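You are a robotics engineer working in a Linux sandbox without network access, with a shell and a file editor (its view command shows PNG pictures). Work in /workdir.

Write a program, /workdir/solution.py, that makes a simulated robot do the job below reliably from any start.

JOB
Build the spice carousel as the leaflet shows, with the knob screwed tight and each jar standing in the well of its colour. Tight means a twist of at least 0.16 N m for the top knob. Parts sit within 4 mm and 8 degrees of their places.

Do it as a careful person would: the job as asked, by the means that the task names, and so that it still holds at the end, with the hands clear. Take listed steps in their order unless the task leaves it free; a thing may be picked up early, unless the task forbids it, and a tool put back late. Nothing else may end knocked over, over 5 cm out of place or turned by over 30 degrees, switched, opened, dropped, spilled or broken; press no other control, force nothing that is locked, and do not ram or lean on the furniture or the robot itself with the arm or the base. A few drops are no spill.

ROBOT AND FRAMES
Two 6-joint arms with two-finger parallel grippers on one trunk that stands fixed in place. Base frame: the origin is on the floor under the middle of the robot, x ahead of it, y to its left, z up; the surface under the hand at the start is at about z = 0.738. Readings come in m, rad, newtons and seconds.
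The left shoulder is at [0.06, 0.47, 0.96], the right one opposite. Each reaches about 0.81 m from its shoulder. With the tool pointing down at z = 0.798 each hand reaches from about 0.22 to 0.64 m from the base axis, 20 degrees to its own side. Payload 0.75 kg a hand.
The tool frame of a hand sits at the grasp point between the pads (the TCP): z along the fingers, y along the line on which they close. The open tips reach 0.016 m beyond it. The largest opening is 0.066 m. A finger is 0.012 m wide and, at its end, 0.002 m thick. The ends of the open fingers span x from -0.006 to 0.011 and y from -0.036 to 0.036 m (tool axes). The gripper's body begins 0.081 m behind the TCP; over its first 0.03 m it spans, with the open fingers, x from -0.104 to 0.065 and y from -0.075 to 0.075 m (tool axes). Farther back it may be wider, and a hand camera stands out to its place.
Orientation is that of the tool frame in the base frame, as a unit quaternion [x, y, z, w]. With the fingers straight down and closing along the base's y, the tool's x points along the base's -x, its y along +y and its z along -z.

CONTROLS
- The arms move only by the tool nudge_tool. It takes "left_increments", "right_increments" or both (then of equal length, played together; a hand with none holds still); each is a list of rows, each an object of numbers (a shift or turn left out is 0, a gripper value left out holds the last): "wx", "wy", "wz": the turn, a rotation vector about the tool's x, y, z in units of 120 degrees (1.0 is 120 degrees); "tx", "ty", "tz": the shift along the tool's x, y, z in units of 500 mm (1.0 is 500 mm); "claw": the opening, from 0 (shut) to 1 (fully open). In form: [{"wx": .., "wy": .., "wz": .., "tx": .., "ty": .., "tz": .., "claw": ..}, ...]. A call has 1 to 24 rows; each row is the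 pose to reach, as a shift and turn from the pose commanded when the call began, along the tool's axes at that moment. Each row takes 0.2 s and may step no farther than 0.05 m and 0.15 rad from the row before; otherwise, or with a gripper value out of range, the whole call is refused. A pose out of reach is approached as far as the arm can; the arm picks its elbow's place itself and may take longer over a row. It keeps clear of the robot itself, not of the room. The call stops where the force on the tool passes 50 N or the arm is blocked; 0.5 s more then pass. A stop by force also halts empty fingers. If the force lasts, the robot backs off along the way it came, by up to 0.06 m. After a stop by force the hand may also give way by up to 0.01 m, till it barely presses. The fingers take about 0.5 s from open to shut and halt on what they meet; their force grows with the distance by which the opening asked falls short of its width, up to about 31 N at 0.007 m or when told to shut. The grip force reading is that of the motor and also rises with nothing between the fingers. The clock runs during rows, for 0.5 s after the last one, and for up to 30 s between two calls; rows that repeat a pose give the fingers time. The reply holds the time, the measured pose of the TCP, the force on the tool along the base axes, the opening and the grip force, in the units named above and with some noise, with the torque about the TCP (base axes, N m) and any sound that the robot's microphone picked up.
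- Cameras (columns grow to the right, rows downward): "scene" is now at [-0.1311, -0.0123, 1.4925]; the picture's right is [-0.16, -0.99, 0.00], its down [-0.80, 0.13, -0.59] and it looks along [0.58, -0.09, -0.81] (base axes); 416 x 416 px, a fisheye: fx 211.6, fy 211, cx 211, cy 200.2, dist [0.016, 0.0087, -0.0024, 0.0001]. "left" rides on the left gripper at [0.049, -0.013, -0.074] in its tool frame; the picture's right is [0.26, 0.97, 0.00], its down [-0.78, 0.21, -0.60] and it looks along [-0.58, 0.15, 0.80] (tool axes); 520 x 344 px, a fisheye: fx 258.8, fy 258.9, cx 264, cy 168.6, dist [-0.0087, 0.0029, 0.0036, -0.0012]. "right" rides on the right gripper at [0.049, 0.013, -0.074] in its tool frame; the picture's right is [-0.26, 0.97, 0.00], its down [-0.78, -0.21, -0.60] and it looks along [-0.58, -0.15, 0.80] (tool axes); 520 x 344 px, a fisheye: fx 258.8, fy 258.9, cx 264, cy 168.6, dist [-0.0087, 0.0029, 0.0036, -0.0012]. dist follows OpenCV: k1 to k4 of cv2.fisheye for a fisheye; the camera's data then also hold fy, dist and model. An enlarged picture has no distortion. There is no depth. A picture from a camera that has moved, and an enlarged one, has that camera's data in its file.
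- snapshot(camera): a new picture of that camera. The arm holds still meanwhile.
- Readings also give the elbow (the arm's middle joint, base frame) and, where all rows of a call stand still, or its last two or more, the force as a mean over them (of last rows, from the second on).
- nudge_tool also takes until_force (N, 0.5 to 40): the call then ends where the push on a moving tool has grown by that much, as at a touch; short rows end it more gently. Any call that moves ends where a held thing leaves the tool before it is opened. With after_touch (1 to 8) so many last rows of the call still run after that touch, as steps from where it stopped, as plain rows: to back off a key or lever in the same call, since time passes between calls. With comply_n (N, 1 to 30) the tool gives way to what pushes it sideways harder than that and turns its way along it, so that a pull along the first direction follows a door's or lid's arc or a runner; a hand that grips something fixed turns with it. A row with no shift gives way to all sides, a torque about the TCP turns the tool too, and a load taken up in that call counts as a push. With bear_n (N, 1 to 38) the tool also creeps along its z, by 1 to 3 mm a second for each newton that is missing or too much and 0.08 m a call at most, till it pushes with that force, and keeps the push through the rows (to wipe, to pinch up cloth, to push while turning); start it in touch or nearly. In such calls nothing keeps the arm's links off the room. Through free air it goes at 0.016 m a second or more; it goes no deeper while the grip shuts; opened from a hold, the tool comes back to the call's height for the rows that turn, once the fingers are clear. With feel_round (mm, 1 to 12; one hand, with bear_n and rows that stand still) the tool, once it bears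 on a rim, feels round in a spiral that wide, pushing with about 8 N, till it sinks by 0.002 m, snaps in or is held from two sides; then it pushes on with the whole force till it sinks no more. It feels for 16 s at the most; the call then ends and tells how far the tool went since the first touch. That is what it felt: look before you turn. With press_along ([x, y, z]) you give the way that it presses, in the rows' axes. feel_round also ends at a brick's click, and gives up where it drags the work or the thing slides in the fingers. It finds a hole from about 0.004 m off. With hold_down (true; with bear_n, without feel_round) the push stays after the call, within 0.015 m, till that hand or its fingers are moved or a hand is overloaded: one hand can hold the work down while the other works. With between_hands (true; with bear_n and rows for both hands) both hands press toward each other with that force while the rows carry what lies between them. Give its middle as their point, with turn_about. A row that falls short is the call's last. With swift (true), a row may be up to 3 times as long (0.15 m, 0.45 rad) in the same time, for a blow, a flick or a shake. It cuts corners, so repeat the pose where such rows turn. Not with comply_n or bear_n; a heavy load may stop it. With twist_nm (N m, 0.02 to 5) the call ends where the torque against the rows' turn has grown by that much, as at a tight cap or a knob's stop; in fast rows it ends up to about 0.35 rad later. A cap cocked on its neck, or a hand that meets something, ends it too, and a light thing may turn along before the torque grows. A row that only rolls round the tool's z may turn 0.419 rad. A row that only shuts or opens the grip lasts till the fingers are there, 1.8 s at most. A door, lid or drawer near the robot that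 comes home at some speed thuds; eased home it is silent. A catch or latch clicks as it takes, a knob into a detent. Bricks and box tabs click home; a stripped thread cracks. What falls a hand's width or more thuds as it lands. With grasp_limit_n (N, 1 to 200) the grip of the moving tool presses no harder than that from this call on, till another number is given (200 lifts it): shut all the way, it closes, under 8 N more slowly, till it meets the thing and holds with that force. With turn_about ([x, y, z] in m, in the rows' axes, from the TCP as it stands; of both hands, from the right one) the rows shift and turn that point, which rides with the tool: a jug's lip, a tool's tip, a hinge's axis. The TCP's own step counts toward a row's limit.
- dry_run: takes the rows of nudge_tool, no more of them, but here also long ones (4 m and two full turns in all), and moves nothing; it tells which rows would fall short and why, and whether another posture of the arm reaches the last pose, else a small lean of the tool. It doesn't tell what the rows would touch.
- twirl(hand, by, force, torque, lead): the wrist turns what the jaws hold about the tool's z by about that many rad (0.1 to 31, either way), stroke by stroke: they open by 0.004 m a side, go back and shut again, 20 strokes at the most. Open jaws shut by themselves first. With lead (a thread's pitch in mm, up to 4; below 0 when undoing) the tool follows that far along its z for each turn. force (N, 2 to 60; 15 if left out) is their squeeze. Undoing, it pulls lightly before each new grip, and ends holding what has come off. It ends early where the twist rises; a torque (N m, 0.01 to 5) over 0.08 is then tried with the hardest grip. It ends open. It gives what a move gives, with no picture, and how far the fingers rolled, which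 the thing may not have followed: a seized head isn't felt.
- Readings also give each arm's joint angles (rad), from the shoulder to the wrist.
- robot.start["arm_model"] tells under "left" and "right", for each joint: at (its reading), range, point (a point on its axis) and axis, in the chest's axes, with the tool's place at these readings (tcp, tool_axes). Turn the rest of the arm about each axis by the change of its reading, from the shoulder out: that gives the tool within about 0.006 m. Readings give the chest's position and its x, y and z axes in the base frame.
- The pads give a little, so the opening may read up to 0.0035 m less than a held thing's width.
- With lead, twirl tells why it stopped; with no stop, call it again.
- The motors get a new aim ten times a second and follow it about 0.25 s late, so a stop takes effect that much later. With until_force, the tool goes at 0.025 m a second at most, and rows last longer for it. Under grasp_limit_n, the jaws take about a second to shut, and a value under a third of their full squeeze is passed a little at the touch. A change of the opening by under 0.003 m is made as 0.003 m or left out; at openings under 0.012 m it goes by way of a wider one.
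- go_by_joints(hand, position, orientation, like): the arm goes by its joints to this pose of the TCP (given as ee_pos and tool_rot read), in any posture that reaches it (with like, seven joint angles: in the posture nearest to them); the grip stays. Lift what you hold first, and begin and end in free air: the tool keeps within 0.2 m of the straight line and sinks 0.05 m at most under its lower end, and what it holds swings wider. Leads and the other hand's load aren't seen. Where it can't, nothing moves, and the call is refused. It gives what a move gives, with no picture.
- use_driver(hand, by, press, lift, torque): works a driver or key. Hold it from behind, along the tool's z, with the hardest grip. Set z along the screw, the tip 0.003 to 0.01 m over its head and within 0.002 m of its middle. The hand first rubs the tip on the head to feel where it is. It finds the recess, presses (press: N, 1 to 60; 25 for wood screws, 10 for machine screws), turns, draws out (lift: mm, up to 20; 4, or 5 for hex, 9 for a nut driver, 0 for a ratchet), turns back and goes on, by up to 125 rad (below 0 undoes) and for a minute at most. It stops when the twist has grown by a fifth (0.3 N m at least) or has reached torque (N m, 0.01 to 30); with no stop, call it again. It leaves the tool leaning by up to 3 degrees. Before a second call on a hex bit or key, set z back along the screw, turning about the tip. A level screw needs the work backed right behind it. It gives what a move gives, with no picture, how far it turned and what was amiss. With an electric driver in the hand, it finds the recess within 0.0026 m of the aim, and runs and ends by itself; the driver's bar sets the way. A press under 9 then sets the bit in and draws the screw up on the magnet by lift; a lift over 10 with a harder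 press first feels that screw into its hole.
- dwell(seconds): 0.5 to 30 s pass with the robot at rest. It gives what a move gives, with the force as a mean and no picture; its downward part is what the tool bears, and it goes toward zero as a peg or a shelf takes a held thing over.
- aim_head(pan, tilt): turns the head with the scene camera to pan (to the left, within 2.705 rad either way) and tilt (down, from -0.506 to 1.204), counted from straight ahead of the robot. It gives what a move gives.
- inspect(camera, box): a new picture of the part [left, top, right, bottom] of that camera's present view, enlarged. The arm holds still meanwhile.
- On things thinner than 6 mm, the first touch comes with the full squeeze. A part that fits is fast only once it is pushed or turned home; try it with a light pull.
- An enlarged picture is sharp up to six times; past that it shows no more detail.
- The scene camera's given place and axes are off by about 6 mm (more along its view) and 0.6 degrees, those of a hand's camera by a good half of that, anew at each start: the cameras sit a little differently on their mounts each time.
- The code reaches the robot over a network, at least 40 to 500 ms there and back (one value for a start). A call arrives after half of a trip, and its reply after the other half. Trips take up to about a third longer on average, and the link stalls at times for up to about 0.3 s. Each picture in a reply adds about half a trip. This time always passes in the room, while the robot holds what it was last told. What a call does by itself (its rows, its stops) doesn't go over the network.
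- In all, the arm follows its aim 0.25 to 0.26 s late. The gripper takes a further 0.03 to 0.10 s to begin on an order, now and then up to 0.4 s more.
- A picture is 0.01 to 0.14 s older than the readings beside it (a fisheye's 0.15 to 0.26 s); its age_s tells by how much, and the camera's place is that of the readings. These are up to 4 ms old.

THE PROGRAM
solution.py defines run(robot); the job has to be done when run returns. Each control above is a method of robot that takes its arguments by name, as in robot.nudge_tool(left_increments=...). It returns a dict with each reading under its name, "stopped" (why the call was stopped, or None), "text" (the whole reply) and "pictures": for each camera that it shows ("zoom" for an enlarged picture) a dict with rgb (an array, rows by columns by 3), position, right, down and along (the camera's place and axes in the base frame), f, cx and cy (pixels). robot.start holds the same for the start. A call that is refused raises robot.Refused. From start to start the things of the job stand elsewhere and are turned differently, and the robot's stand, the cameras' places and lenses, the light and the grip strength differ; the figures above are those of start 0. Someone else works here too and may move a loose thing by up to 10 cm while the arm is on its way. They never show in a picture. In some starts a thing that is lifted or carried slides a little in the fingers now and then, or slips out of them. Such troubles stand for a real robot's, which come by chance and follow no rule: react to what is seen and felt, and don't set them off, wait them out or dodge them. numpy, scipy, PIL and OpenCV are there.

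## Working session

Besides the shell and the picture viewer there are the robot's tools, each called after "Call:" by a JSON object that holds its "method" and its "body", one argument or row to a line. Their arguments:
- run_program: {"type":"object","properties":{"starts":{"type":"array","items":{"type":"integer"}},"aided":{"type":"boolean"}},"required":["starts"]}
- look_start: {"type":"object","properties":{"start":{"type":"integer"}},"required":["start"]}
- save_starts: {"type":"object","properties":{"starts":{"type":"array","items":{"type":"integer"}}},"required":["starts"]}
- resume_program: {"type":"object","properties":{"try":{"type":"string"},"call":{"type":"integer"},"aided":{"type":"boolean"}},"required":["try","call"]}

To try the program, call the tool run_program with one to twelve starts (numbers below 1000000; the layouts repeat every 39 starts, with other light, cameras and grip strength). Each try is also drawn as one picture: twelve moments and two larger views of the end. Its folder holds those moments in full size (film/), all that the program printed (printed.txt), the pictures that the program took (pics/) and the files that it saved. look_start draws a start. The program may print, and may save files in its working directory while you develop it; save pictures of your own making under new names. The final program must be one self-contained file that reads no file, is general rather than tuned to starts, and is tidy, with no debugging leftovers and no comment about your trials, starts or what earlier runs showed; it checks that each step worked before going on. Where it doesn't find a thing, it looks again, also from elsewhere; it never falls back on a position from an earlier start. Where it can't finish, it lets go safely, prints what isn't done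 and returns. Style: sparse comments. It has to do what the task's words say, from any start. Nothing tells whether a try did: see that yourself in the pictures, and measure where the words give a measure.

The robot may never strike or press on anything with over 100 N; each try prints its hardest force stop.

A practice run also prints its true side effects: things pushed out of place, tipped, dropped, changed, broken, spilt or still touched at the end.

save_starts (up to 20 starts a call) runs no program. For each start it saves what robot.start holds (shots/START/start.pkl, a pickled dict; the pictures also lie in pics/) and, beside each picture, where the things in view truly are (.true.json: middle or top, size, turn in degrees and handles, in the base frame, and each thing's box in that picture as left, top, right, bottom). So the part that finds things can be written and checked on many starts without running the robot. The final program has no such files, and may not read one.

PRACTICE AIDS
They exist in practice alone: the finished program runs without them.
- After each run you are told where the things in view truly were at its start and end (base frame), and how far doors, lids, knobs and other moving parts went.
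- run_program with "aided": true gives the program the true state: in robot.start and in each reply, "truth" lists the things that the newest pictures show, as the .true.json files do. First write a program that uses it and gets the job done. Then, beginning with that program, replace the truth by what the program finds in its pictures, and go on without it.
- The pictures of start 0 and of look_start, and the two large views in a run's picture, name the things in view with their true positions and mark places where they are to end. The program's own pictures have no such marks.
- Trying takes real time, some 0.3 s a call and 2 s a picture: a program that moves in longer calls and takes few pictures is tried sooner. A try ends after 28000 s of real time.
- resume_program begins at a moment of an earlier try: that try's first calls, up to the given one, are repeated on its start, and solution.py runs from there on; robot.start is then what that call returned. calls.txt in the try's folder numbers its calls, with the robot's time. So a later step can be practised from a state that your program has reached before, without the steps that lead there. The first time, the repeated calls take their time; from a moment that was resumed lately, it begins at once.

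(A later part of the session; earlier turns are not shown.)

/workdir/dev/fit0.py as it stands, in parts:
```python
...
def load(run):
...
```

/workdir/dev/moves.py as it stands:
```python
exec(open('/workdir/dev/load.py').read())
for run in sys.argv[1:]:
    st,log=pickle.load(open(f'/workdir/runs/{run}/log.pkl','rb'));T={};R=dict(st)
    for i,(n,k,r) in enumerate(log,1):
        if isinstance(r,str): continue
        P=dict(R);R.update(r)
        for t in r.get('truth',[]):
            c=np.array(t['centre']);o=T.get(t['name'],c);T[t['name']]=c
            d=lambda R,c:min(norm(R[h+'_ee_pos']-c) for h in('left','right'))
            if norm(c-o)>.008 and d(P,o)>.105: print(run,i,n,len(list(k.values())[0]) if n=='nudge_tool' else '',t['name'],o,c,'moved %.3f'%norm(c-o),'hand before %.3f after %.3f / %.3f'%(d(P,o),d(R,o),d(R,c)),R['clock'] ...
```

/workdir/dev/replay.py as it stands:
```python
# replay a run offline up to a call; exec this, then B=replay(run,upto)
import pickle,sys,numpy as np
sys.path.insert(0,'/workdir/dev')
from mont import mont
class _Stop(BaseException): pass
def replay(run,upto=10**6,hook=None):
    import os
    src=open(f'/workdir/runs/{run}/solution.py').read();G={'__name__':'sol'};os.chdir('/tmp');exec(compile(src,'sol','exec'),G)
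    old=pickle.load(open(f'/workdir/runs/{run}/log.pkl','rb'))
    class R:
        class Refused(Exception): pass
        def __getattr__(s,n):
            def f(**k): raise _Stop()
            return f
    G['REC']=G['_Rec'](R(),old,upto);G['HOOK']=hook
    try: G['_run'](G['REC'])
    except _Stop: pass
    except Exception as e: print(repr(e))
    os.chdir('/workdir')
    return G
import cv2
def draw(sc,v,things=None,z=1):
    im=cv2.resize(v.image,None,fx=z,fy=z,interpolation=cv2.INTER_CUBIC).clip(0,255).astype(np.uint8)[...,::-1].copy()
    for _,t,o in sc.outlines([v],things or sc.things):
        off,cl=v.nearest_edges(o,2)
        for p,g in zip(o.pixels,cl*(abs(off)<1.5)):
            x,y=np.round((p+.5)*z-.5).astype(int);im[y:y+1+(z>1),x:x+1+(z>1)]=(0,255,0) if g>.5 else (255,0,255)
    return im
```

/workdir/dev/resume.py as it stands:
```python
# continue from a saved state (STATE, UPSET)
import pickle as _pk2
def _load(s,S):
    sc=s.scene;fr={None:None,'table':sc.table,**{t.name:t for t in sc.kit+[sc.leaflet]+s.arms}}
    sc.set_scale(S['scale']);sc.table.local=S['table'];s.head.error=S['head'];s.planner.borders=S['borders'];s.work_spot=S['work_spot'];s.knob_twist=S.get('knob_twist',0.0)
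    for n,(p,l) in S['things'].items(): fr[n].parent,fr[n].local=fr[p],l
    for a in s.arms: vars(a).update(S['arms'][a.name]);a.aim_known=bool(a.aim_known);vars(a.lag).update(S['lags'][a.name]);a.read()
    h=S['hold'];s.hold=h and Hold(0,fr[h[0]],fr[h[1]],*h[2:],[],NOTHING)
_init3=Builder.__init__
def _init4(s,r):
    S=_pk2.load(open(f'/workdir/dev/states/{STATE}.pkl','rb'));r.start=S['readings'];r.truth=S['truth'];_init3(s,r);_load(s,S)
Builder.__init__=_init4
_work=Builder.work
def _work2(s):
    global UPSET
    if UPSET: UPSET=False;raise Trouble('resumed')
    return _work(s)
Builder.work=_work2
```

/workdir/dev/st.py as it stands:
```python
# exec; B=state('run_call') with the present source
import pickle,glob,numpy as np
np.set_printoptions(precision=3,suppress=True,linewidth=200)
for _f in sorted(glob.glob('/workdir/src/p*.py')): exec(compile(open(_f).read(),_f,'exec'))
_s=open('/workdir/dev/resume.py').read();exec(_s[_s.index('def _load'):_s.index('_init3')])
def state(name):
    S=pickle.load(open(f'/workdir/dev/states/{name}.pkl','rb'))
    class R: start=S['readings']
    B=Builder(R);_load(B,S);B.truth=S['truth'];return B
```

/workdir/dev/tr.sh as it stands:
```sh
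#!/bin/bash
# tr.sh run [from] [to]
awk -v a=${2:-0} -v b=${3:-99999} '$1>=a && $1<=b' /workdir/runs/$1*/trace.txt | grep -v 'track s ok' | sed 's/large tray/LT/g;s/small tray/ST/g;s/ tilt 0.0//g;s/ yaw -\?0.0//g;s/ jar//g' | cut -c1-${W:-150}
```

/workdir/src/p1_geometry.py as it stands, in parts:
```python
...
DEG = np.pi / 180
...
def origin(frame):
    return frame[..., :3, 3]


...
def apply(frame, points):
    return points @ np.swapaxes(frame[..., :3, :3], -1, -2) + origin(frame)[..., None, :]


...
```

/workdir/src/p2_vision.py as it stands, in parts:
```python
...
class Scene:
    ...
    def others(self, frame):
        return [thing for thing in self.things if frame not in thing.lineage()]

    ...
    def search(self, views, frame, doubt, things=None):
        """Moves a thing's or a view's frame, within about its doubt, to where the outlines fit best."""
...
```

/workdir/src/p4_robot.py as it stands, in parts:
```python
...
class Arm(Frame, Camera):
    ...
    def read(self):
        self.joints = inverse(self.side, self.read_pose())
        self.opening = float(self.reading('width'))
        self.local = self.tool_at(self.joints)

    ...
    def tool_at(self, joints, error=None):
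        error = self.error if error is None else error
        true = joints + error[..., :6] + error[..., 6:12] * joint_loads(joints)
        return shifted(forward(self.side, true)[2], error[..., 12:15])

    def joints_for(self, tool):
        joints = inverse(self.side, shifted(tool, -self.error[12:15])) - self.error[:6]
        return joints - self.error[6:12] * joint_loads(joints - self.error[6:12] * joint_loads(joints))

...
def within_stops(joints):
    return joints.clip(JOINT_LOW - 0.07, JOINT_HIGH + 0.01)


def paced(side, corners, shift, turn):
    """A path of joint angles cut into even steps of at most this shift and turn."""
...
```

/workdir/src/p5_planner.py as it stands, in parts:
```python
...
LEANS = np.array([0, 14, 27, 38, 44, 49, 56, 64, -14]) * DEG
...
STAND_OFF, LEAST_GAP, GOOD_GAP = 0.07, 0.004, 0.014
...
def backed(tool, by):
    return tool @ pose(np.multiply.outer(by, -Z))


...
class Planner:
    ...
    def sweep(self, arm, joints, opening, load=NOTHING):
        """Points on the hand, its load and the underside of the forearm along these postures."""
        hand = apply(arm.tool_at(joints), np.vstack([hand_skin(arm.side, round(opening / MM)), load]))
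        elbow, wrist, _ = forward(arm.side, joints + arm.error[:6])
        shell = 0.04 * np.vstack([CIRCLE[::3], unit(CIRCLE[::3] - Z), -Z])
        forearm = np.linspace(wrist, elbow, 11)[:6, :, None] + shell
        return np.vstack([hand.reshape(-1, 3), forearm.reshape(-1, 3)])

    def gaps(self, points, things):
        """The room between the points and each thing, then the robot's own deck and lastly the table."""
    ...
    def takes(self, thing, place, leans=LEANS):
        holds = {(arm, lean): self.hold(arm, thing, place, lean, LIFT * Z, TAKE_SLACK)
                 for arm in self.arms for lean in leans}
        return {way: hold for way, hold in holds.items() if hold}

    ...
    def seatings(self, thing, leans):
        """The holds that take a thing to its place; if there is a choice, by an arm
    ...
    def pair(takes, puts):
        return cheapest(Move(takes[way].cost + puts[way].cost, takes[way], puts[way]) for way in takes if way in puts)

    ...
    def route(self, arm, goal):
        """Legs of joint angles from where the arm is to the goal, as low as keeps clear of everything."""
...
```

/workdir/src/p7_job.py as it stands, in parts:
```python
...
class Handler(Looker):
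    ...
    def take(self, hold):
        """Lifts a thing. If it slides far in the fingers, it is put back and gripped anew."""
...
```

Call:
{"method": "run_program", "body": {
  "starts": [101,102,103,104,105,106,107,108,110,111,112,113],
  "aided": true
}}

```text
start 101: the program ran to its end; ended at 1802 s after 1117 calls; force stops 0; side effects: none; picture: runs/054_start101/film.png
truly, at the start (base frame, m): carousel foot middle [0.517, 0.039, 0.854], turned -94.0 degrees; thrust bearing middle [0.385, 0.204, 0.747], turned 27.0 degrees; wooden column middle [0.607, -0.152, 0.774], turned 40.0 degrees; paprika jar middle [0.304, 0.163, 0.777], turned -150.0 degrees; turmeric jar middle [0.374, -0.036, 0.777], turned 114.0 degrees; oregano jar middle [0.375, 0.544, 0.777], turned -25.0 degrees; cumin jar middle [0.31, -0.275, 0.777], turned -108.0 degrees; ginger jar middle [0.299, 0.055, 0.777], turned -142.0 degrees; large carousel tray middle [0.554, 0.442, 0.759], turned 59.0 degrees; cayenne jar middle [0.523, -0.161, 0.777], turned 35.0 degrees; sumac jar middle [0.521, 0.183, 0.777], turned -104.0 degrees; cloves jar middle [0.601, 0.216, 0.777], turned -14.0 degrees; nutmeg jar middle [0.385, 0.39, 0.777], turned -15.0 degrees; small carousel tray middle [0.509, -0.315, 0.782], turned -59.0 degrees; top knob middle [0.304, -0.126, 0.752], turned -106.0 degrees; leaflet middle [0.788, -0.001, 0.874], turned -86.0 degrees
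truly, at the end (base frame, m): carousel foot middle [0.35, -0.067, 0.854], turned -111.0 degrees; paprika jar middle [0.3, -0.038, 0.813], turned 169.0 degrees; turmeric jar middle [0.306, -0.106, 0.813], turned 161.0 degrees; oregano jar middle [0.374, -0.12, 0.813], turned -38.0 degrees; cumin jar middle [0.407, -0.062, 0.813], turned -172.0 degrees; large carousel tray middle [0.35, -0.068, 0.79], turned -121.0 degrees; cayenne jar middle [0.333, -0.114, 0.913], turned 57.0 degrees; sumac jar middle [0.397, -0.085, 0.913], turned -44.0 degrees; cloves jar middle [0.366, -0.022, 0.913], turned -64.0 degrees; nutmeg jar middle [0.303, -0.051, 0.913], turned -66.0 degrees; small carousel tray middle [0.35, -0.068, 0.913], turned -19.0 degrees; top knob middle [0.35, -0.067, 0.966], turned -25.0 degrees
Looking again, since the small tray is not where it was thought to be.
The carousel is built; the knob took 0.28 N m.
calls 1117 cpu 190

start 102: the program ran to its end; ended at 1668 s after 1077 calls; force stops 0; side effects: none; picture: runs/054_start102/film.png
truly, at the start (base frame, m): carousel foot middle [0.483, -0.156, 0.859], turned -90.0 degrees; thrust bearing middle [0.408, -0.019, 0.747], turned -19.0 degrees; wooden column middle [0.493, -0.041, 0.775], turned -123.0 degrees; paprika jar middle [0.601, -0.026, 0.779], turned 25.0 degrees; turmeric jar middle [0.452, -0.414, 0.779], turned -63.0 degrees; oregano jar middle [0.407, 0.089, 0.779], turned -72.0 degrees; cumin jar middle [0.529, -0.286, 0.779], turned -16.0 degrees; ginger jar middle [0.407, -0.336, 0.779], turned 24.0 degrees; large carousel tray middle [0.539, 0.142, 0.76], turned -88.0 degrees; cayenne jar middle [0.648, -0.26, 0.779], turned 69.0 degrees; sumac jar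 middle [0.648, -0.159, 0.779], turned -51.0 degrees; cloves jar middle [0.3, -0.112, 0.779], turned 92.0 degrees; nutmeg jar middle [0.411, 0.286, 0.779], turned -33.0 degrees; small carousel tray middle [0.617, -0.509, 0.784], turned -5.0 degrees; top knob middle [0.365, -0.252, 0.753], turned -156.0 degrees
truly, at the end (base frame, m): carousel foot middle [0.343, -0.082, 0.859], turned -85.0 degrees; paprika jar middle [0.288, -0.058, 0.816], turned -7.0 degrees; turmeric jar middle [0.305, -0.126, 0.816], turned 26.0 degrees; oregano jar middle [0.374, -0.132, 0.816], turned -15.0 degrees; cumin jar middle [0.401, -0.067, 0.816], turned -54.0 degrees; ginger jar middle [0.348, -0.022, 0.816], turned 52.0 degrees; large carousel tray middle [0.343, -0.082, 0.792], turned -113.0 degrees; cayenne jar middle [0.388, -0.109, 0.919], turned 160.0 degrees; sumac jar middle [0.371, -0.039, 0.92], turned -21.0 degrees; cloves jar middle [0.301, -0.055, 0.92], turned 33.0 degrees; nutmeg jar middle [0.315, -0.126, 0.92], turned -3.0 degrees; small carousel tray middle [0.343, -0.082, 0.919], turned 58.0 degrees; top knob middle [0.343, -0.082, 0.974], turned 118.0 degrees
Looking again, since the orange jar is not where it was thought to be.
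The carousel is built; the knob took 0.28 N m.
calls 1077 cpu 174

start 103: the program ran to its end; ended at 1837 s after 1014 calls; force stops 1, the hardest at 50 N; side effects: none; picture: runs/054_start103/film.png
truly, at the start (base frame, m): carousel foot middle [0.456, -0.011, 0.849], turned -95.0 degrees; thrust bearing middle [0.312, 0.063, 0.738], turned -77.0 degrees; wooden column middle [0.626, 0.071, 0.766], turned 49.0 degrees; paprika jar middle [0.306, 0.242, 0.769], turned -34.0 degrees; turmeric jar middle [0.504, -0.318, 0.769], turned 135.0 degrees; oregano jar middle [0.404, 0.333, 0.769], turned 79.0 degrees; cumin jar middle [0.404, -0.284, 0.769], turned 89.0 degrees; ginger jar middle [0.577, -0.113, 0.769], turned 116.0 degrees; large carousel tray middle [0.571, 0.31, 0.751], turned -5.0 degrees; cayenne jar middle [0.51, -0.229, 0.769], turned -157.0 degrees; sumac jar middle [0.443, 0.159, 0.769], turned 26.0 degrees; cloves jar middle [0.307, 0.153, 0.769], turned -103.0 degrees; nutmeg jar middle [0.321, 0.351, 0.769], turned 171.0 degrees; small carousel tray middle [0.65, -0.343, 0.774], turned -11.0 degrees; top knob middle [0.389, -0.36, 0.743], turned 170.0 degrees
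truly, at the end (base frame, m): carousel foot middle [0.38, -0.084, 0.849], turned -100.0 degrees; paprika jar middle [0.324, -0.103, 0.807], turned -106.0 degrees; turmeric jar middle [0.38, -0.143, 0.807], turned -107.0 degrees; oregano jar middle [0.438, -0.102, 0.807], turned -91.0 degrees; ginger jar middle [0.345, -0.035, 0.807], turned 44.0 degrees; large carousel tray middle [0.38, -0.083, 0.783], turned -71.0 degrees; cayenne jar middle [0.405, -0.128, 0.91], turned -97.0 degrees; sumac jar middle [0.424, -0.059, 0.91], turned -116.0 degrees; cloves jar middle [0.354, -0.039, 0.91], turned -113.0 degrees; nutmeg jar middle [0.335, -0.109, 0.91], turned 91.0 degrees; small carousel tray middle [0.379, -0.083, 0.91], turned 29.0 degrees; top knob middle [0.38, -0.084, 0.964], turned -114.0 degrees
Looking again, since the right arm stopped: stopped in row 9 (right hand): the force on the tool passed its limit at 50 N (the readings are from after the stop); the commanded pose is now the measured one.
The carousel is built; the knob took 0.27 N m.
calls 1014 cpu 135

start 104: the program ran to its end; ended at 1825 s after 967 calls; force stops 0; side effects: none; picture: runs/054_start104/film.png
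truly, at the start (base frame, m): carousel foot middle [0.47, 0.038, 0.846], turned -97.0 degrees; thrust bearing middle [0.584, 0.003, 0.74], turned 94.0 degrees; wooden column middle [0.353, -0.074, 0.766], turned -46.0 degrees; paprika jar middle [0.282, 0.4, 0.769], turned 29.0 degrees; turmeric jar middle [0.406, -0.173, 0.769], turned 26.0 degrees; oregano jar middle [0.494, 0.181, 0.769], turned -146.0 degrees; cumin jar middle [0.502, -0.131, 0.769], turned -64.0 degrees; ginger jar middle [0.329, 0.084, 0.769], turned 90.0 degrees; large carousel tray middle [0.662, 0.411, 0.752], turned 154.0 degrees; cayenne jar middle [0.283, -0.331, 0.769], turned -32.0 degrees; sumac jar middle [0.615, 0.155, 0.769], turned 57.0 degrees; cloves jar middle [0.401, 0.209, 0.769], turned 102.0 degrees; nutmeg jar middle [0.397, 0.278, 0.769], turned 167.0 degrees; small carousel tray middle [0.599, -0.321, 0.774], turned -5.0 degrees; top knob middle [0.37, -0.247, 0.745], turned 93.0 degrees
truly, at the end (base frame, m): carousel foot middle [0.336, -0.046, 0.846], turned -91.0 degrees; paprika jar middle [0.394, -0.05, 0.805], turned 26.0 degrees; oregano jar middle [0.293, -0.01, 0.806], turned -97.0 degrees; cumin jar middle [0.289, -0.077, 0.805], turned -23.0 degrees; ginger jar middle [0.351, -0.1, 0.805], turned -161.0 degrees; large carousel tray middle [0.336, -0.046, 0.783], turned 87.0 degrees; cayenne jar middle [0.368, -0.084, 0.904], turned 49.0 degrees; sumac jar middle [0.375, -0.014, 0.904], turned -12.0 degrees; cloves jar middle [0.305, -0.008, 0.904], turned 95.0 degrees; nutmeg jar middle [0.299, -0.079, 0.904], turned -84.0 degrees; small carousel tray middle [0.336, -0.046, 0.904], turned 40.0 degrees; top knob middle [0.336, -0.046, 0.955], turned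 -102.0 degrees
The carousel is built; the knob took 0.28 N m.
calls 967 cpu 147

start 105: the program ran to its end; ended at 2063 s after 1109 calls; force stops 0; side effects: none; picture: runs/054_start105/film.png
truly, at the start (base frame, m): carousel foot middle [0.499, 0.063, 0.847], turned -88.0 degrees; thrust bearing middle [0.349, 0.137, 0.741], turned 40.0 degrees; wooden column middle [0.382, -0.169, 0.768], turned 1.0 degrees; paprika jar middle [0.586, 0.185, 0.771], turned 122.0 degrees; turmeric jar middle [0.5, -0.08, 0.771], turned 93.0 degrees; oregano jar middle [0.384, 0.255, 0.771], turned -18.0 degrees; cumin jar middle [0.326, -0.238, 0.771], turned 142.0 degrees; ginger jar middle [0.647, -0.018, 0.771], turned 154.0 degrees; large carousel tray middle [0.666, 0.357, 0.753], turned -136.0 degrees; cayenne jar middle [0.385, 0.029, 0.771], turned 53.0 degrees; sumac jar middle [0.562, -0.048, 0.771], turned -10.0 degrees; cloves jar middle [0.464, 0.247, 0.771], turned -28.0 degrees; nutmeg jar middle [0.399, 0.422, 0.771], turned 38.0 degrees; small carousel tray middle [0.54, -0.208, 0.776], turned 103.0 degrees; top knob middle [0.305, -0.021, 0.746], turned -113.0 degrees
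truly, at the end (base frame, m): carousel foot middle [0.352, -0.05, 0.847], turned -87.0 degrees; paprika jar middle [0.408, -0.057, 0.807], turned 14.0 degrees; oregano jar middle [0.31, -0.012, 0.807], turned 16.0 degrees; cumin jar middle [0.302, -0.077, 0.807], turned 172.0 degrees; ginger jar middle [0.362, -0.105, 0.807], turned -136.0 degrees; large carousel tray middle [0.352, -0.05, 0.784], turned 83.0 degrees; cayenne jar middle [0.385, -0.015, 0.905], turned -56.0 degrees; sumac jar middle [0.316, -0.015, 0.905], turned -1.0 degrees; cloves jar middle [0.316, -0.085, 0.905], turned -81.0 degrees; nutmeg jar middle [0.384, -0.085, 0.905], turned -72.0 degrees; small carousel tray middle [0.351, -0.05, 0.905], turned 135.0 degrees; top knob middle [0.352, -0.05, 0.957], turned 92.0 degrees
Looking again, since the green jar is not where it was thought to be.
The carousel is built; the knob took 0.28 N m.
calls 1109 cpu 218

start 106: the program did not end by itself; ended at 1603 s after 1030 calls; force stops 0; side effects: none; picture: runs/054_start106/film.png
truly, at the start (base frame, m): carousel foot middle [0.484, -0.102, 0.849], turned 62.0 degrees; thrust bearing middle [0.286, -0.115, 0.748], turned 14.0 degrees; wooden column middle [0.359, -0.053, 0.773], turned -161.0 degrees; paprika jar middle [0.292, 0.207, 0.776], turned -60.0 degrees; turmeric jar middle [0.386, -0.468, 0.776], turned 99.0 degrees; oregano jar middle [0.445, 0.29, 0.776], turned 119.0 degrees; cumin jar middle [0.475, -0.248, 0.776], turned -26.0 degrees; ginger jar middle [0.36, -0.282, 0.776], turned -105.0 degrees; large carousel tray middle [0.632, 0.283, 0.76], turned 151.0 degrees; cayenne jar middle [0.485, 0.069, 0.776], turned -51.0 degrees; sumac jar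 middle [0.319, 0.331, 0.776], turned -128.0 degrees; cloves jar middle [0.342, 0.129, 0.776], turned -19.0 degrees; nutmeg jar middle [0.376, 0.236, 0.776], turned -90.0 degrees; small carousel tray middle [0.535, -0.396, 0.781], turned -27.0 degrees; top knob middle [0.35, -0.142, 0.753], turned -83.0 degrees
truly, at the end (base frame, m): carousel foot middle [0.322, -0.057, 0.849], turned 73.0 degrees; turmeric jar middle [0.322, -0.002, 0.81], turned 47.0 degrees; oregano jar middle [0.271, -0.042, 0.81], turned 128.0 degrees; cumin jar middle [0.291, -0.101, 0.81], turned 3.0 degrees; ginger jar middle [0.354, -0.1, 0.81], turned -18.0 degrees; large carousel tray middle [0.322, -0.057, 0.789], turned 109.0 degrees; cayenne jar middle [0.339, -0.101, 0.903], turned -72.0 degrees; sumac jar middle [0.366, -0.042, 0.903], turned -128.0 degrees; cloves jar middle [0.307, -0.013, 0.903], turned -37.0 degrees; nutmeg jar middle [0.279, -0.074, 0.903], turned -19.0 degrees; small carousel tray middle [0.322, -0.057, 0.903], turned 20.0 degrees; top knob middle [0.322, -0.057, 0.952], turned -148.0 degrees
The carousel is built; the knob took 0.27 N m.

start 107: the program ran to its end; ended at 1674 s after 997 calls; force stops 0; side effects: none; picture: runs/054_start107/film.png
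truly, at the start (base frame, m): carousel foot middle [0.494, -0.001, 0.848], turned -89.0 degrees; thrust bearing middle [0.368, 0.103, 0.744], turned 48.0 degrees; wooden column middle [0.453, -0.317, 0.77], turned 108.0 degrees; paprika jar middle [0.555, 0.126, 0.773], turned 152.0 degrees; turmeric jar middle [0.38, -0.411, 0.773], turned -108.0 degrees; oregano jar middle [0.472, 0.493, 0.773], turned -154.0 degrees; cumin jar middle [0.323, -0.122, 0.773], turned -2.0 degrees; ginger jar middle [0.359, -0.206, 0.773], turned 6.0 degrees; large carousel tray middle [0.626, 0.392, 0.756], turned -173.0 degrees; cayenne jar middle [0.486, -0.155, 0.773], turned 168.0 degrees; sumac jar middle [0.629, 0.114, 0.773], turned 98.0 degrees; cloves jar middle [0.531, 0.202, 0.773], turned 16.0 degrees; nutmeg jar middle [0.276, 0.306, 0.773], turned -140.0 degrees; small carousel tray middle [0.628, -0.319, 0.778], turned 111.0 degrees; top knob middle [0.361, -0.022, 0.749], turned 103.0 degrees
truly, at the end (base frame, m): carousel foot middle [0.346, 0.057, 0.848], turned -86.0 degrees; wooden column middle [0.346, 0.057, 0.834], turned -161.0 degrees; turmeric jar middle [0.304, 0.094, 0.808], turned -19.0 degrees; oregano jar middle [0.298, 0.026, 0.808], turned 85.0 degrees; cumin jar middle [0.359, 0.002, 0.808], turned 97.0 degrees; ginger jar middle [0.403, 0.053, 0.808], turned -65.0 degrees; large carousel tray middle [0.346, 0.056, 0.786], turned 157.0 degrees; cayenne jar middle [0.362, 0.103, 0.905], turned -139.0 degrees; sumac jar middle [0.3, 0.07, 0.905], turned 79.0 degrees; cloves jar middle [0.331, 0.01, 0.905], turned -54.0 degrees; nutmeg jar middle [0.392, 0.042, 0.905], turned -90.0 degrees; small carousel tray middle [0.346, 0.056, 0.905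], turned 162.0 degrees; top knob middle [0.346, 0.057, 0.956], turned 35.0 degrees
Looking again, since the bearing is not where it was thought to be.
The carousel is built; the knob took 0.28 N m.
calls 997 cpu 149

start 108: the program ran to its end; ended at 1989 s after 1062 calls; force stops 0; side effects: none; picture: runs/054_start108/film.png
truly, at the start (base frame, m): carousel foot middle [0.442, -0.096, 0.854], turned 172.0 degrees; thrust bearing middle [0.301, 0.024, 0.754], turned 87.0 degrees; wooden column middle [0.341, -0.181, 0.779], turned 163.0 degrees; paprika jar middle [0.324, 0.159, 0.782], turned 173.0 degrees; turmeric jar middle [0.603, -0.2, 0.782], turned -1.0 degrees; oregano jar middle [0.399, 0.335, 0.782], turned 66.0 degrees; cumin jar middle [0.407, -0.246, 0.782], turned 165.0 degrees; ginger jar middle [0.561, 0.048, 0.782], turned -174.0 degrees; large carousel tray middle [0.621, 0.224, 0.765], turned -48.0 degrees; cayenne jar middle [0.37, -0.399, 0.782], turned 150.0 degrees; sumac jar middle [0.634, 0.042, 0.782], turned -71.0 degrees; cloves jar middle [0.4, 0.087, 0.782], turned 117.0 degrees; nutmeg jar middle [0.314, 0.341, 0.782], turned 79.0 degrees; small carousel tray middle [0.56, -0.408, 0.787], turned -35.0 degrees; top knob middle [0.64, -0.113, 0.759], turned -65.0 degrees
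truly, at the end (base frame, m): carousel foot middle [0.358, -0.042, 0.854], turned 166.0 degrees; paprika jar middle [0.305, -0.052, 0.815], turned -178.0 degrees; turmeric jar middle [0.352, -0.095, 0.815], turned 68.0 degrees; oregano jar middle [0.406, -0.064, 0.815], turned -121.0 degrees; ginger jar middle [0.332, 0.005, 0.815], turned 165.0 degrees; large carousel tray middle [0.358, -0.042, 0.794], turned -79.0 degrees; cayenne jar middle [0.368, -0.088, 0.908], turned -129.0 degrees; sumac jar middle [0.404, -0.032, 0.908], turned -160.0 degrees; cloves jar middle [0.35, 0.002, 0.908], turned 117.0 degrees; nutmeg jar middle [0.314, -0.051, 0.908], turned 19.0 degrees; small carousel tray middle [0.358, -0.042, 0.908], turned 11.0 degrees; top knob middle [0.358, -0.042, 0.956], turned -65.0 degrees
Looking again, since the purple jar is not where it was thought to be.
Looking again, since the purple jar is not where it was thought to be.
The carousel is built; the knob took 0.28 N m.
calls 1062 cpu 228

start 110: the program ran to its end; ended at 1690 s after 1011 calls; force stops 0; side effects: none; picture: runs/054_start110/film.png
truly, at the start (base frame, m): carousel foot middle [0.521, -0.004, 0.846], turned -29.0 degrees; thrust bearing middle [0.519, 0.137, 0.748], turned -125.0 degrees; wooden column middle [0.317, -0.185, 0.773], turned -19.0 degrees; paprika jar middle [0.357, 0.113, 0.775], turned 48.0 degrees; turmeric jar middle [0.525, -0.206, 0.775], turned 126.0 degrees; oregano jar middle [0.324, 0.262, 0.775], turned 63.0 degrees; cumin jar middle [0.465, -0.285, 0.775], turned -114.0 degrees; ginger jar middle [0.288, -0.113, 0.775], turned -57.0 degrees; large carousel tray middle [0.57, 0.324, 0.759], turned -27.0 degrees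; cayenne jar middle [0.391, -0.002, 0.775], turned 172.0 degrees; sumac jar middle [0.62, 0.126, 0.775], turned 132.0 degrees; cloves jar middle [0.421, -0.175, 0.775], turned -18.0 degrees; nutmeg jar middle [0.416, 0.416, 0.775], turned 40.0 degrees; small carousel tray middle [0.422, -0.435, 0.78], turned 40.0 degrees; top knob middle [0.329, 0.036, 0.753], turned 102.0 degrees
truly, at the end (base frame, m): carousel foot middle [0.328, 0.052, 0.846], turned -34.0 degrees; paprika jar middle [0.28, 0.033, 0.808], turned -56.0 degrees; turmeric jar middle [0.33, 0.0, 0.808], turned -166.0 degrees; oregano jar middle [0.379, 0.037, 0.808], turned -40.0 degrees; ginger jar middle [0.296, 0.093, 0.808], turned -38.0 degrees; large carousel tray middle [0.329, 0.052, 0.788], turned -70.0 degrees; cayenne jar middle [0.35, 0.013, 0.899], turned -157.0 degrees; sumac jar middle [0.369, 0.074, 0.899], turned 44.0 degrees; cloves jar middle [0.307, 0.092, 0.899], turned 13.0 degrees; nutmeg jar middle [0.288, 0.031, 0.899], turned 70.0 degrees; small carousel tray middle [0.328, 0.052, 0.899], turned 29.0 degrees; top knob middle [0.328, 0.052, 0.947], turned 44.0 degrees
Looking again, since the red jar is not where it was thought to be.
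The carousel is built; the knob took 0.27 N m.
calls 1011 cpu 144

start 111: the program ran to its end; ended at 2073 s after 1425 calls; force stops 0; side effects: none; picture: runs/054_start111/film.png
truly, at the start (base frame, m): carousel foot middle [0.542, -0.057, 0.849], turned 12.0 degrees; thrust bearing middle [0.452, -0.182, 0.747], turned -170.0 degrees; wooden column middle [0.35, 0.013, 0.772], turned -90.0 degrees; paprika jar middle [0.369, 0.072, 0.775], turned 113.0 degrees; turmeric jar middle [0.369, -0.318, 0.775], turned -26.0 degrees; oregano jar middle [0.34, 0.427, 0.775], turned 68.0 degrees; cumin jar middle [0.289, -0.141, 0.775], turned -113.0 degrees; ginger jar middle [0.306, -0.23, 0.775], turned 55.0 degrees; large carousel tray middle [0.502, 0.273, 0.758], turned -103.0 degrees; cayenne jar middle [0.405, -0.459, 0.775], turned -83.0 degrees; sumac jar middle [0.295, 0.165, 0.775], turned 93.0 degrees; cloves jar middle [0.538, 0.115, 0.775], turned -96.0 degrees; nutmeg jar middle [0.335, 0.312, 0.775], turned -131.0 degrees; small carousel tray middle [0.535, -0.399, 0.78], turned -81.0 degrees; top knob middle [0.321, -0.07, 0.751], turned -133.0 degrees
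truly, at the end (base frame, m): carousel foot middle [0.322, -0.056, 0.849], turned 26.0 degrees; paprika jar middle [0.269, -0.039, 0.811], turned 104.0 degrees; turmeric jar middle [0.29, -0.1, 0.81], turned 25.0 degrees; oregano jar middle [0.355, -0.1, 0.81], turned 118.0 degrees; ginger jar middle [0.323, -0.001, 0.811], turned 66.0 degrees; large carousel tray middle [0.322, -0.056, 0.789], turned -108.0 degrees; cayenne jar middle [0.301, -0.097, 0.905], turned -22.0 degrees; sumac jar middle [0.363, -0.077, 0.905], turned 163.0 degrees; cloves jar middle [0.344, -0.014, 0.906], turned -136.0 degrees; nutmeg jar middle [0.28, -0.034, 0.906], turned -141.0 degrees; small carousel tray middle [0.322, -0.056, 0.905], turned -27.0 degrees; top knob middle [0.322, -0.056, 0.955], turned -139.0 degrees
Looking again, since the blue jar is not where it was thought to be.
The carousel is built; the knob took 0.27 N m.
calls 1425 cpu 221

start 112: the program ran to its end; ended at 1699 s after 996 calls; force stops 0; side effects: none; picture: runs/054_start112/film.png
truly, at the start (base frame, m): carousel foot middle [0.491, -0.001, 0.845], turned -89.0 degrees; thrust bearing middle [0.4, 0.132, 0.736], turned 77.0 degrees; wooden column middle [0.644, 0.076, 0.763], turned 41.0 degrees; paprika jar middle [0.479, 0.332, 0.766], turned -125.0 degrees; turmeric jar middle [0.447, -0.436, 0.766], turned 78.0 degrees; oregano jar middle [0.39, 0.294, 0.766], turned -88.0 degrees; cumin jar middle [0.392, -0.278, 0.766], turned -63.0 degrees; ginger jar middle [0.314, -0.204, 0.766], turned -111.0 degrees; large carousel tray middle [0.645, 0.379, 0.748], turned -172.0 degrees; cayenne jar middle [0.329, -0.063, 0.766], turned 27.0 degrees; sumac jar middle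 [0.602, -0.112, 0.766], turned -13.0 degrees; cloves jar middle [0.4, 0.21, 0.766], turned -39.0 degrees; nutmeg jar middle [0.305, 0.34, 0.766], turned 90.0 degrees; small carousel tray middle [0.579, -0.268, 0.772], turned 66.0 degrees; top knob middle [0.492, 0.152, 0.741], turned 93.0 degrees
truly, at the end (base frame, m): carousel foot middle [0.352, 0.051, 0.845], turned -95.0 degrees; wooden column middle [0.353, 0.051, 0.831], turned 62.0 degrees; paprika jar middle [0.404, 0.079, 0.803], turned 156.0 degrees; oregano jar middle [0.294, 0.06, 0.803], turned 143.0 degrees; cumin jar middle [0.326, 0.0, 0.803], turned 18.0 degrees; ginger jar middle [0.395, 0.011, 0.803], turned -91.0 degrees; large carousel tray middle [0.352, 0.052, 0.78], turned 118.0 degrees; cayenne jar middle [0.403, 0.061, 0.904], turned -77.0 degrees; sumac jar middle [0.342, 0.101, 0.904], turned 47.0 degrees; cloves jar middle [0.303, 0.041, 0.904], turned -10.0 degrees; nutmeg jar middle [0.363, 0.003, 0.904], turned 89.0 degrees; small carousel tray middle [0.353, 0.051, 0.904], turned 101.0 degrees; top knob middle [0.352, 0.051, 0.958], turned -39.0 degrees
Looking again, since the left arm stopped: stopped in row 5 (left hand): the held thing left the tool; the commanded pose is now the measured one.
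The carousel is built; the knob took 0.27 N m.
calls 996 cpu 231

start 113: the program ran to its end; ended at 1618 s after 1069 calls; force stops 0; side effects: none; picture: runs/054_start113/film.png
truly, at the start (base frame, m): carousel foot middle [0.451, -0.12, 0.856], turned -90.0 degrees; thrust bearing middle [0.407, 0.008, 0.744], turned 123.0 degrees; wooden column middle [0.569, -0.028, 0.772], turned 95.0 degrees; paprika jar middle [0.395, 0.16, 0.775], turned 57.0 degrees; turmeric jar middle [0.287, -0.408, 0.775], turned -108.0 degrees; oregano jar middle [0.253, 0.244, 0.775], turned 60.0 degrees; cumin jar middle [0.512, -0.261, 0.775], turned 134.0 degrees; ginger jar middle [0.284, -0.317, 0.775], turned 3.0 degrees; large carousel tray middle [0.549, 0.218, 0.757], turned -78.0 degrees; cayenne jar middle [0.328, 0.048, 0.775], turned 8.0 degrees; sumac jar middle [0.308, -0.045, 0.775], turned -49.0 degrees; cloves jar middle [0.437, 0.363, 0.775], turned 108.0 degrees; nutmeg jar middle [0.344, 0.252, 0.775], turned -51.0 degrees; small carousel tray middle [0.498, -0.453, 0.781], turned 144.0 degrees; top knob middle [0.598, -0.097, 0.75], turned 153.0 degrees
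truly, at the end (base frame, m): paprika jar middle [0.26, -0.073, 0.813], turned 27.0 degrees; turmeric jar middle [0.282, -0.14, 0.813], turned -75.0 degrees; oregano jar middle [0.354, -0.139, 0.813], turned 28.0 degrees; cumin jar middle [0.376, -0.073, 0.813], turned 164.0 degrees; ginger jar middle [0.318, -0.031, 0.813], turned 13.0 degrees; large carousel tray middle [0.318, -0.091, 0.789], turned -108.0 degrees; cayenne jar middle [0.301, -0.043, 0.917], turned 7.0 degrees; sumac jar middle [0.269, -0.108, 0.917], turned -60.0 degrees; cloves jar middle [0.335, -0.141, 0.917], turned 137.0 degrees; nutmeg jar middle [0.366, -0.076, 0.917], turned -42.0 degrees; small carousel tray middle [0.318, -0.092, 0.917], turned -162.0 degrees; top knob middle [0.318, -0.091, 0.972], turned 147.0 degrees
Looking again, since the foot is not where it was thought to be.
The carousel is built; the knob took 0.28 N m.
calls 1069 cpu 154
```

```bash
cd /workdir
ls -la runs/054_start106 | tail -8 | awk '{print $5,$9}'; tail -2 runs/054_start106/printed.txt; free -g | head -2; df -h . | tail -1; n=$(grep -h "passed its limit" runs/054_start103/trace.txt | awk '{print $1}'); dev/tr.sh 054_start103 $((n-8)) $((n+3)) | grep -v review | cut -c1-130; grep " bring" runs/054_start111/trace.txt | awk '{printf "%s %s; ",$1,$3}'
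```

```text
22574 calls.txt
4096 film
1145761 film.png
119148038 log.pkl
20480 pics
47 printed.txt
104452 solution.py
39565 trace.txt
The carousel is built; the knob took 0.27 N m.
               total        used        free      shared  buff/cache   available
Mem:               3           0           3           0           0           3
/dev/vda        252G   27G   55G  34% /
150  track l ok m 0.91 sh 0.5 ; foot [1.3 0.6 0.1] h 0.1 |T [3.3 2. -3.] 0
150 bring bearing
150  grip bearing right lean 49 at [0.314, 0.065, 0.729] cost 1.3
155   TROUBLE the right arm stopped: stopped in row 9 (right hand): the force on the tool passed its limit at 50 N (the readings a
155 recover
157  slide [-0.8 -0.4 2.9] F [5.1 7.4 -2.5]
157  survey
252 bearing; 696 bearing; 713 bearing; 742 large; 791 red; 819 yellow; 849 green; 876 green; 909 blue; 934 blue; 960 blue; 996 white; 1027 column; 1069 small; 1128 knob; 1292 orange; 1321 purple; 1353 black; 1385 pink; 
```

```bash
cd /workdir; export OMP_NUM_THREADS=1; python3 - <<'EOF'
import pickle,numpy as np
log=pickle.load(open('/workdir/runs/054_start103/log.pkl','rb'))[1]
for i in range(151,157):
    n,k,r=log[i];T={t['name']:t for t in r.get('truth',[])}
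    if 'right_ee_pos' in r:print(i+1,n[:5],list(k)[0][:5],r['right_ee_pos'],r['right_wrist_force'],r['right_joint angles'],[(T[x]['centre'],T[x]['tilt']) for x in('carousel foot',) if x in T])
print(log[154][2]['text'][:300])
EOF
python3 dev/snap.py 054_start103 150 | tail -1; cat > /tmp/t.py <<'EOF'
exec(open('/workdir/dev/st.py').read())
B=state('054_start103_150');sc,pl=B.scene,B.planner;t=sc.parts['bearing']
puts=pl.seatings(t,LEANS);m=pl.pair(pl.takes(t,t.pose,{l for _,l in puts}),puts);a=m.take.arm
legs=pl.route(a,within_stops(a.joints_for(backed(m.take.tool,STAND_OFF))));o=sc.others(a)
P=paced(a.side,np.vstack(legs),.028,.1);print(len(P))
for j in P[::4]:
    g=pl.gaps(pl.sweep(a,j[None],.06),o);print(j.round(2),origin(a.tool_at(j)).round(2),([x.name for x in o]+['deck','table'])[g.argmin()],g.min().round(3))
EOF
python3 /tmp/t.py
```

```text
152 nudge left_ [0.3104, -0.4714, 1.1086] [-0.7, -0.1, -2.3] [-0.002, -0.346, 0.0, 1.763, -0.005, 1.728, -0.002] [([0.387, -0.079, 0.849], 0)]
153 nudge left_ [0.3104, -0.4714, 1.1086] [-0.9, 0.6, -2.3] [-0.002, -0.346, 0.0, 1.763, -0.005, 1.728, -0.002] [([0.387, -0.079, 0.849], 0)]
154 nudge right [0.3065, 0.0003, 0.964] [1.5, 1.6, 2.5] [0.955, 0.236, 0.0, 1.84, 0.986, 0.44, -1.161] [([0.345, -0.037, 0.849], 0)]
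155 nudge right [0.3205, 0.0161, 0.9568] [0.1, -0.3, 0.0] [0.955, 0.291, 0.0, 1.878, 1.604, 0.349, -1.972] [([0.355, -0.026, 0.849], 0)]
156 dwell secon [0.3207, 0.0163, 0.9571] [0.6, 0.0, 1.8] [0.955, 0.291, 0.0, 1.878, 1.609, 0.349, -1.97] [([0.355, -0.026, 0.849], 0)]
157 nudge right [0.3144, -0.0118, 0.9734] [5.1, 7.4, -2.5] [0.929, 0.187, 0.0, 1.972, 1.566, 0.365, -1.916] [([0.355, -0.026, 0.849], 0)]
clock: 322.6
left_ee_pos: [0.3104, 0.4716, 1.1094]
left_tool_rot: [-0.004, 1.0, 0.004, 0.0]
left_wrist_force: [1.5, -0.2, 0.3]
left_torque: [0.03, 0.05, -0.03]
left_width: 0.0213
left_gripper_force: 0.1
left_joint angles: [-0.002, -0.346, 0.0, 1.759, -0.007, 1.73, 0.005]
left_elbow: [0.0138, 0.4701,
saved 150
34
[-0.   -0.34  1.76 -0.    1.73  0.  ] [ 0.32 -0.47  1.1 ] foot 0.03
[ 0.16 -0.24  1.77  0.16  1.51 -0.18] [ 0.36 -0.39  1.08] foot 0.03
[ 0.35 -0.14  1.78  0.33  1.26 -0.39] [ 0.38 -0.28  1.05] foot 0.03
[ 0.55 -0.02  1.8   0.52  1.   -0.61] [ 0.38 -0.17  1.03] foot 0.03
[ 0.76  0.11  1.81  0.73  0.71 -0.85] [ 0.35 -0.07  1.  ] foot 0.023
[ 0.95  0.24  1.84  0.98  0.44 -1.14] [0.3  0.01 0.96] bearing 0.03
[ 0.95  0.33  1.9   1.35  0.36 -1.54] [0.3  0.01 0.91] foot 0.02
[ 0.95  0.43  1.93  1.73  0.35 -1.94] [0.3  0.01 0.86] foot 0.02
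[ 0.95  0.57  1.93  2.1   0.39 -2.33] [0.3  0.01 0.81] foot 0.02
```

```bash
cd /workdir; export OMP_NUM_THREADS=1; cat >> /tmp/t.py <<'EOF'
print('----',sc.foot.at,sc.foot.top,a.opening,a.error[:6]/DEG)
log=pickle.load(open('/workdir/runs/054_start103/log.pkl','rb'))[1]
print([len(list(log[i][1].values())[0]) for i in range(150,155)])
for i in (153,154):
    B.link.readings.update(log[i][2]);a.read();c=np.array([t['centre'] for t in log[i][2]['truth'] if t['name']=='carousel foot'][0])+[.0033,.002,-.003]
    top=c+sc.foot.height/2*Z;print(apply(inv(a.pose),np.array([top,top-.02*Z]))*1e3,a.opening)
P=paced(a.side,np.vstack(legs),.005,.1)
print([(round(pl.gaps(pl.sweep(a,j[None],.063),[sc.foot])[0]*1e3)) for j in P[60:120:2]])
EOF
python3 /tmp/t.py | sed -n '/----/,$p'
```

```text
---- [ 0.39  -0.077  0.729] [ 0.39  -0.077  0.963] 0.0659 [ 1.405  0.021  0.142 -3.773 -1.907 -0.848]
[3, 24, 6, 24, 13]
[[ 19.38  -54.451 -28.375]
 [ 34.507 -54.382 -15.292]] 0.0621
[[ 20.563 -52.909 -37.293]
 [ 36.865 -49.01  -26.382]] 0.0621
[30, 30, 30, 30, 30, 30, 68, 58, 49, 40, 33, 27, 23, 22, 25, 27, 29, 31, 33, 35, 37, 40, 44, 41, 33, 26, 22, 21, 21, 20]
```

```bash
cd /workdir; export OMP_NUM_THREADS=1; python3 - <<'EOF'
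import pickle,numpy as np
for run,c in(('054_start103',154),('052_start86',33),('044_start35',76)):
    log=pickle.load(open(f'/workdir/runs/{run}/log.pkl','rb'))[1]
    print(run,[[(t['centre'][:2],t['yaw']) for t in log[i][2].get('truth',[]) if t['name']=='carousel foot'] for i in(c-2,c-1,c)])
EOF
python3 dev/moves.py $(ls runs | grep "^053\|^054" | grep -v 106) 2>&1 | awk '{for(i=1;i<=NF;i++) if($i=="moved" && $(i+1)>0.03) print}' | sed 's/nudge_tool//;s/_start/ /' | cut -c1-135
```

```text
054_start103 [[([0.387, -0.079], -93.0)], [([0.345, -0.037], -93.0)], [([0.355, -0.026], -91.0)]]
052_start86 [[([0.499, 0.041], -84.0)], [([0.468, -0.042], -84.0)], [([0.468, -0.042], -84.0)]]
044_start35 [[([0.451, -0.12], -90.0)], [([0.502, -0.138], -90.0)], [([0.502, -0.138], -90.0)]]
053 100 645  21 oregano jar [0.58 0.19 0.77] [0.53 0.23 0.77] moved 0.064 hand before 0.520 after 0.100 / 0.099 1006.5
053 99 60  24 nutmeg jar [0.34 0.3  0.78] [0.37 0.34 0.78] moved 0.051 hand before 0.136 after 0.103 / 0.099 120.4
054 101 107  20 small carousel tray [ 0.51 -0.32  0.78] [ 0.46 -0.32  0.78] moved 0.053 hand before 0.410 after 0.106 / 0.086 205.7
054 102 886  20 cayenne jar [ 0.65 -0.26  0.78] [ 0.59 -0.23  0.78] moved 0.059 hand before 0.516 after 0.104 / 0.105 1383.9
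054 103 154  24 carousel foot [ 0.39 -0.08  0.85] [ 0.34 -0.04  0.85] moved 0.059 hand before 0.477 after 0.161 / 0.127 320.1
054 105 104  21 oregano jar [0.38 0.26 0.77] [0.41 0.19 0.77] moved 0.073 hand before 0.408 after 0.130 / 0.094 264.4
```

```bash
cd /workdir; dev/tr.sh 054_start111 270 742 | grep "slide\|shut" | python3 -c "
import sys,re
o=''
for l in sys.stdin:
    if 'shut' in l: o+='|'
    else:
        m=re.search(r'\] ([\d.]+)? ?h ([\d.]+) \|T \[\S+ \S+ (\S+)\]',l)
        if m: o+=' %d:%.0f'%(float(m[1] or 0),float(m[2])-float(m[3]))
print(o)"; grep -m3 shut runs/054_start111/trace.txt; for r in runs/05[234]*; do awk '/work_down/{if(!a)a=$1} /bring large/{if(!b)b=$1} END{printf "%d ",b-a}' $r/trace.txt; done
```

```text
 0:212 0:213 0:212 0:213 0:212 0:212 0:212 0:212 0:212 0:211 0:213 0:213 0:212 0:211 0:213 0:206 4:198 4:195 4:192 6:190 8:186| 10:180 10:174 10:168 10:162 10:156| 10:149 10:143 10:136 10:129 10:123| 10:117 10:114 12:110 12:106 12:103| 12:99 12:96 12:94 12:91 12:88| 12:85 12:83 12:82 12:81 12:80| 12:79 12:79 12:78 12:77 12:76| 12:75 12:75 12:74 12:73 12:72| 12:71 12:71 12:70 12:69 12:68| 12:67 12:67 12:66 12:65 12:65| 12:64 12:63 12:63 12:62 12:61| 12:61 12:60 12:59 12:59 12:58| 12:57 12:57 12:56 12:55 12:55| 12:54 12:53 12:53 12:52 12:52| 12:51 12:51 12:50 12:50 12:50| 12:49 12:49 12:49 12:48 12:48| 12:48 12:47 12:47 12:46 12:46| 12:46 12:46 12:45 12:45 12:45| 12:45 12:44 12:44 12:44 12:44| 12:41 12:37 12:31| 12:30 12:29 12:28 12:28 12:28| 12:28 12:27 12:27 12:26 12:26| 12:26 12:25 12:25 12:25 12:25| 4:23 6:21 8:19 10:19 12:19
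141    shut 0.0259 27.1
169    shut 0.0325 26.7
196    shut 0.0403 27.0
110 189 88 98 94 98 121 114 175 120 69 96 205 79 87 135 107 76 98 77 85 103 72 148 97 115 117 127 127 107 98 128 73 335 84 86 
```

```bash
cd /workdir; export OMP_NUM_THREADS=1; W=112 dev/tr.sh 054_start111 270 410 | grep "slide" | head -16 | awk '{print $1,$(NF-3),$(NF-2),$(NF-1),$NF}' | tr '\n' ';'; echo; W=125 dev/tr.sh 054_start111 270 280 | grep track; W=125 dev/tr.sh 054_start111 545 557; python3 - <<'EOF'
import pickle,numpy as np
log=pickle.load(open('/workdir/runs/054_start111/log.pkl','rb'))[1];o=[]
for i in range(400,700):
    n,k,r=log[i]
    if n=='nudge_tool' and len(R:=list(k.values())[0])>12:
        w=np.array([[x['wx'],x['wy'],x['wz']] for x in R])*120;a=np.linalg.norm(w,axis=1)*np.sign(w[:,2]);o.append('%d:%.0f'%(i,np.ptp(a)))
print(' '.join(o[::4]))
EOF
```

```text
283 [-1.7 -3.3 1.7] 3;295 [-2.2 -2.3 1.2] 1;307 [-1.3 -2.6 2.1] 3;319 [-1.8 -1.3 1.5] 1;327 [-1.6 -1.7 2.5] 2;339 [-2.6 -2.9 2.8] 0;346 [-2.8 -1.9 2.] 3;353 [-1.8 -2.5 2.9] 2;360 [-0.3 -3.3 2.8] 2;367 [0.1 -3.8 2.4] 6;374 [-1.3 -2.2 1.8] 1;380 [-1.5 -2.4 1.4] 0;388 [-1. -2.7 2.7] 1;395 [-1.2 -2.5 1.5] 0;401 [-0.6 -2.8 1.5] 1;407 [-1.5 -2.3 1.5] 0;
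270  track r ok m 0.90 sh 0.8 ; bearing [-0.1 0.2 -0.2] tilt 0.3 h 24.7 |T [-1.6 -4.3 2.5] 0
274   track r ok m 0.92 sh 0.9 ; bearing [-0.5 0.1 -0.4] tilt 0.3 h 228.0 |T [-2.1 -3. 1.9] 0
274   track r ok m 0.78 sh 0.1 ; foot [-5. 6.1 -4.6] h -4.6 |T [-6.4 2.2 -2.5] 0
545   slide [-0.1 0.4 0.1] F [-4.7 -2.3 19.9] 12.0 h 60.3 |T [-1.3 -2.8 2.1] 7
549   track r ok m 0.73 sh 0.9 ; bearing [-0.3 0.6 0.9] tilt 6.9 h 60.9 |T [-1.6 -2.5 2.7] 7
550   settle 1 [-0.1 0. 0.6]
551   shut 0.0406 27.1
552   slide [-0.2 0. -0.3] F [-5.9 -3.8 19.9] 12.0 h 60.2 |T [-1.4 -2.4 3.1] 8
553   slide [-0.2 0.1 -0.2] F [-5. -2.4 18.2] 12.0 h 59.5 |T [-1.3 -2.5 2.3] 7
554   slide [-0.2 0. 0.1] F [-5.3 -2.9 18.6] 12.0 h 58.5 |T [-1.3 -2.4 2.3] 7
555   slide [-0. -0. -0.5] F [-5.1 -4.1 19.3] 12.0 h 58.1 |T [-1.5 -2.4 2.9] 7
556   slide [-0.1 0. -0.] F [-5.8 -3.2 18.8] 12.0 h 57.2 |T [-1.4 -2.5 2.] 7
407:49 411:49 421:48 432:49
```

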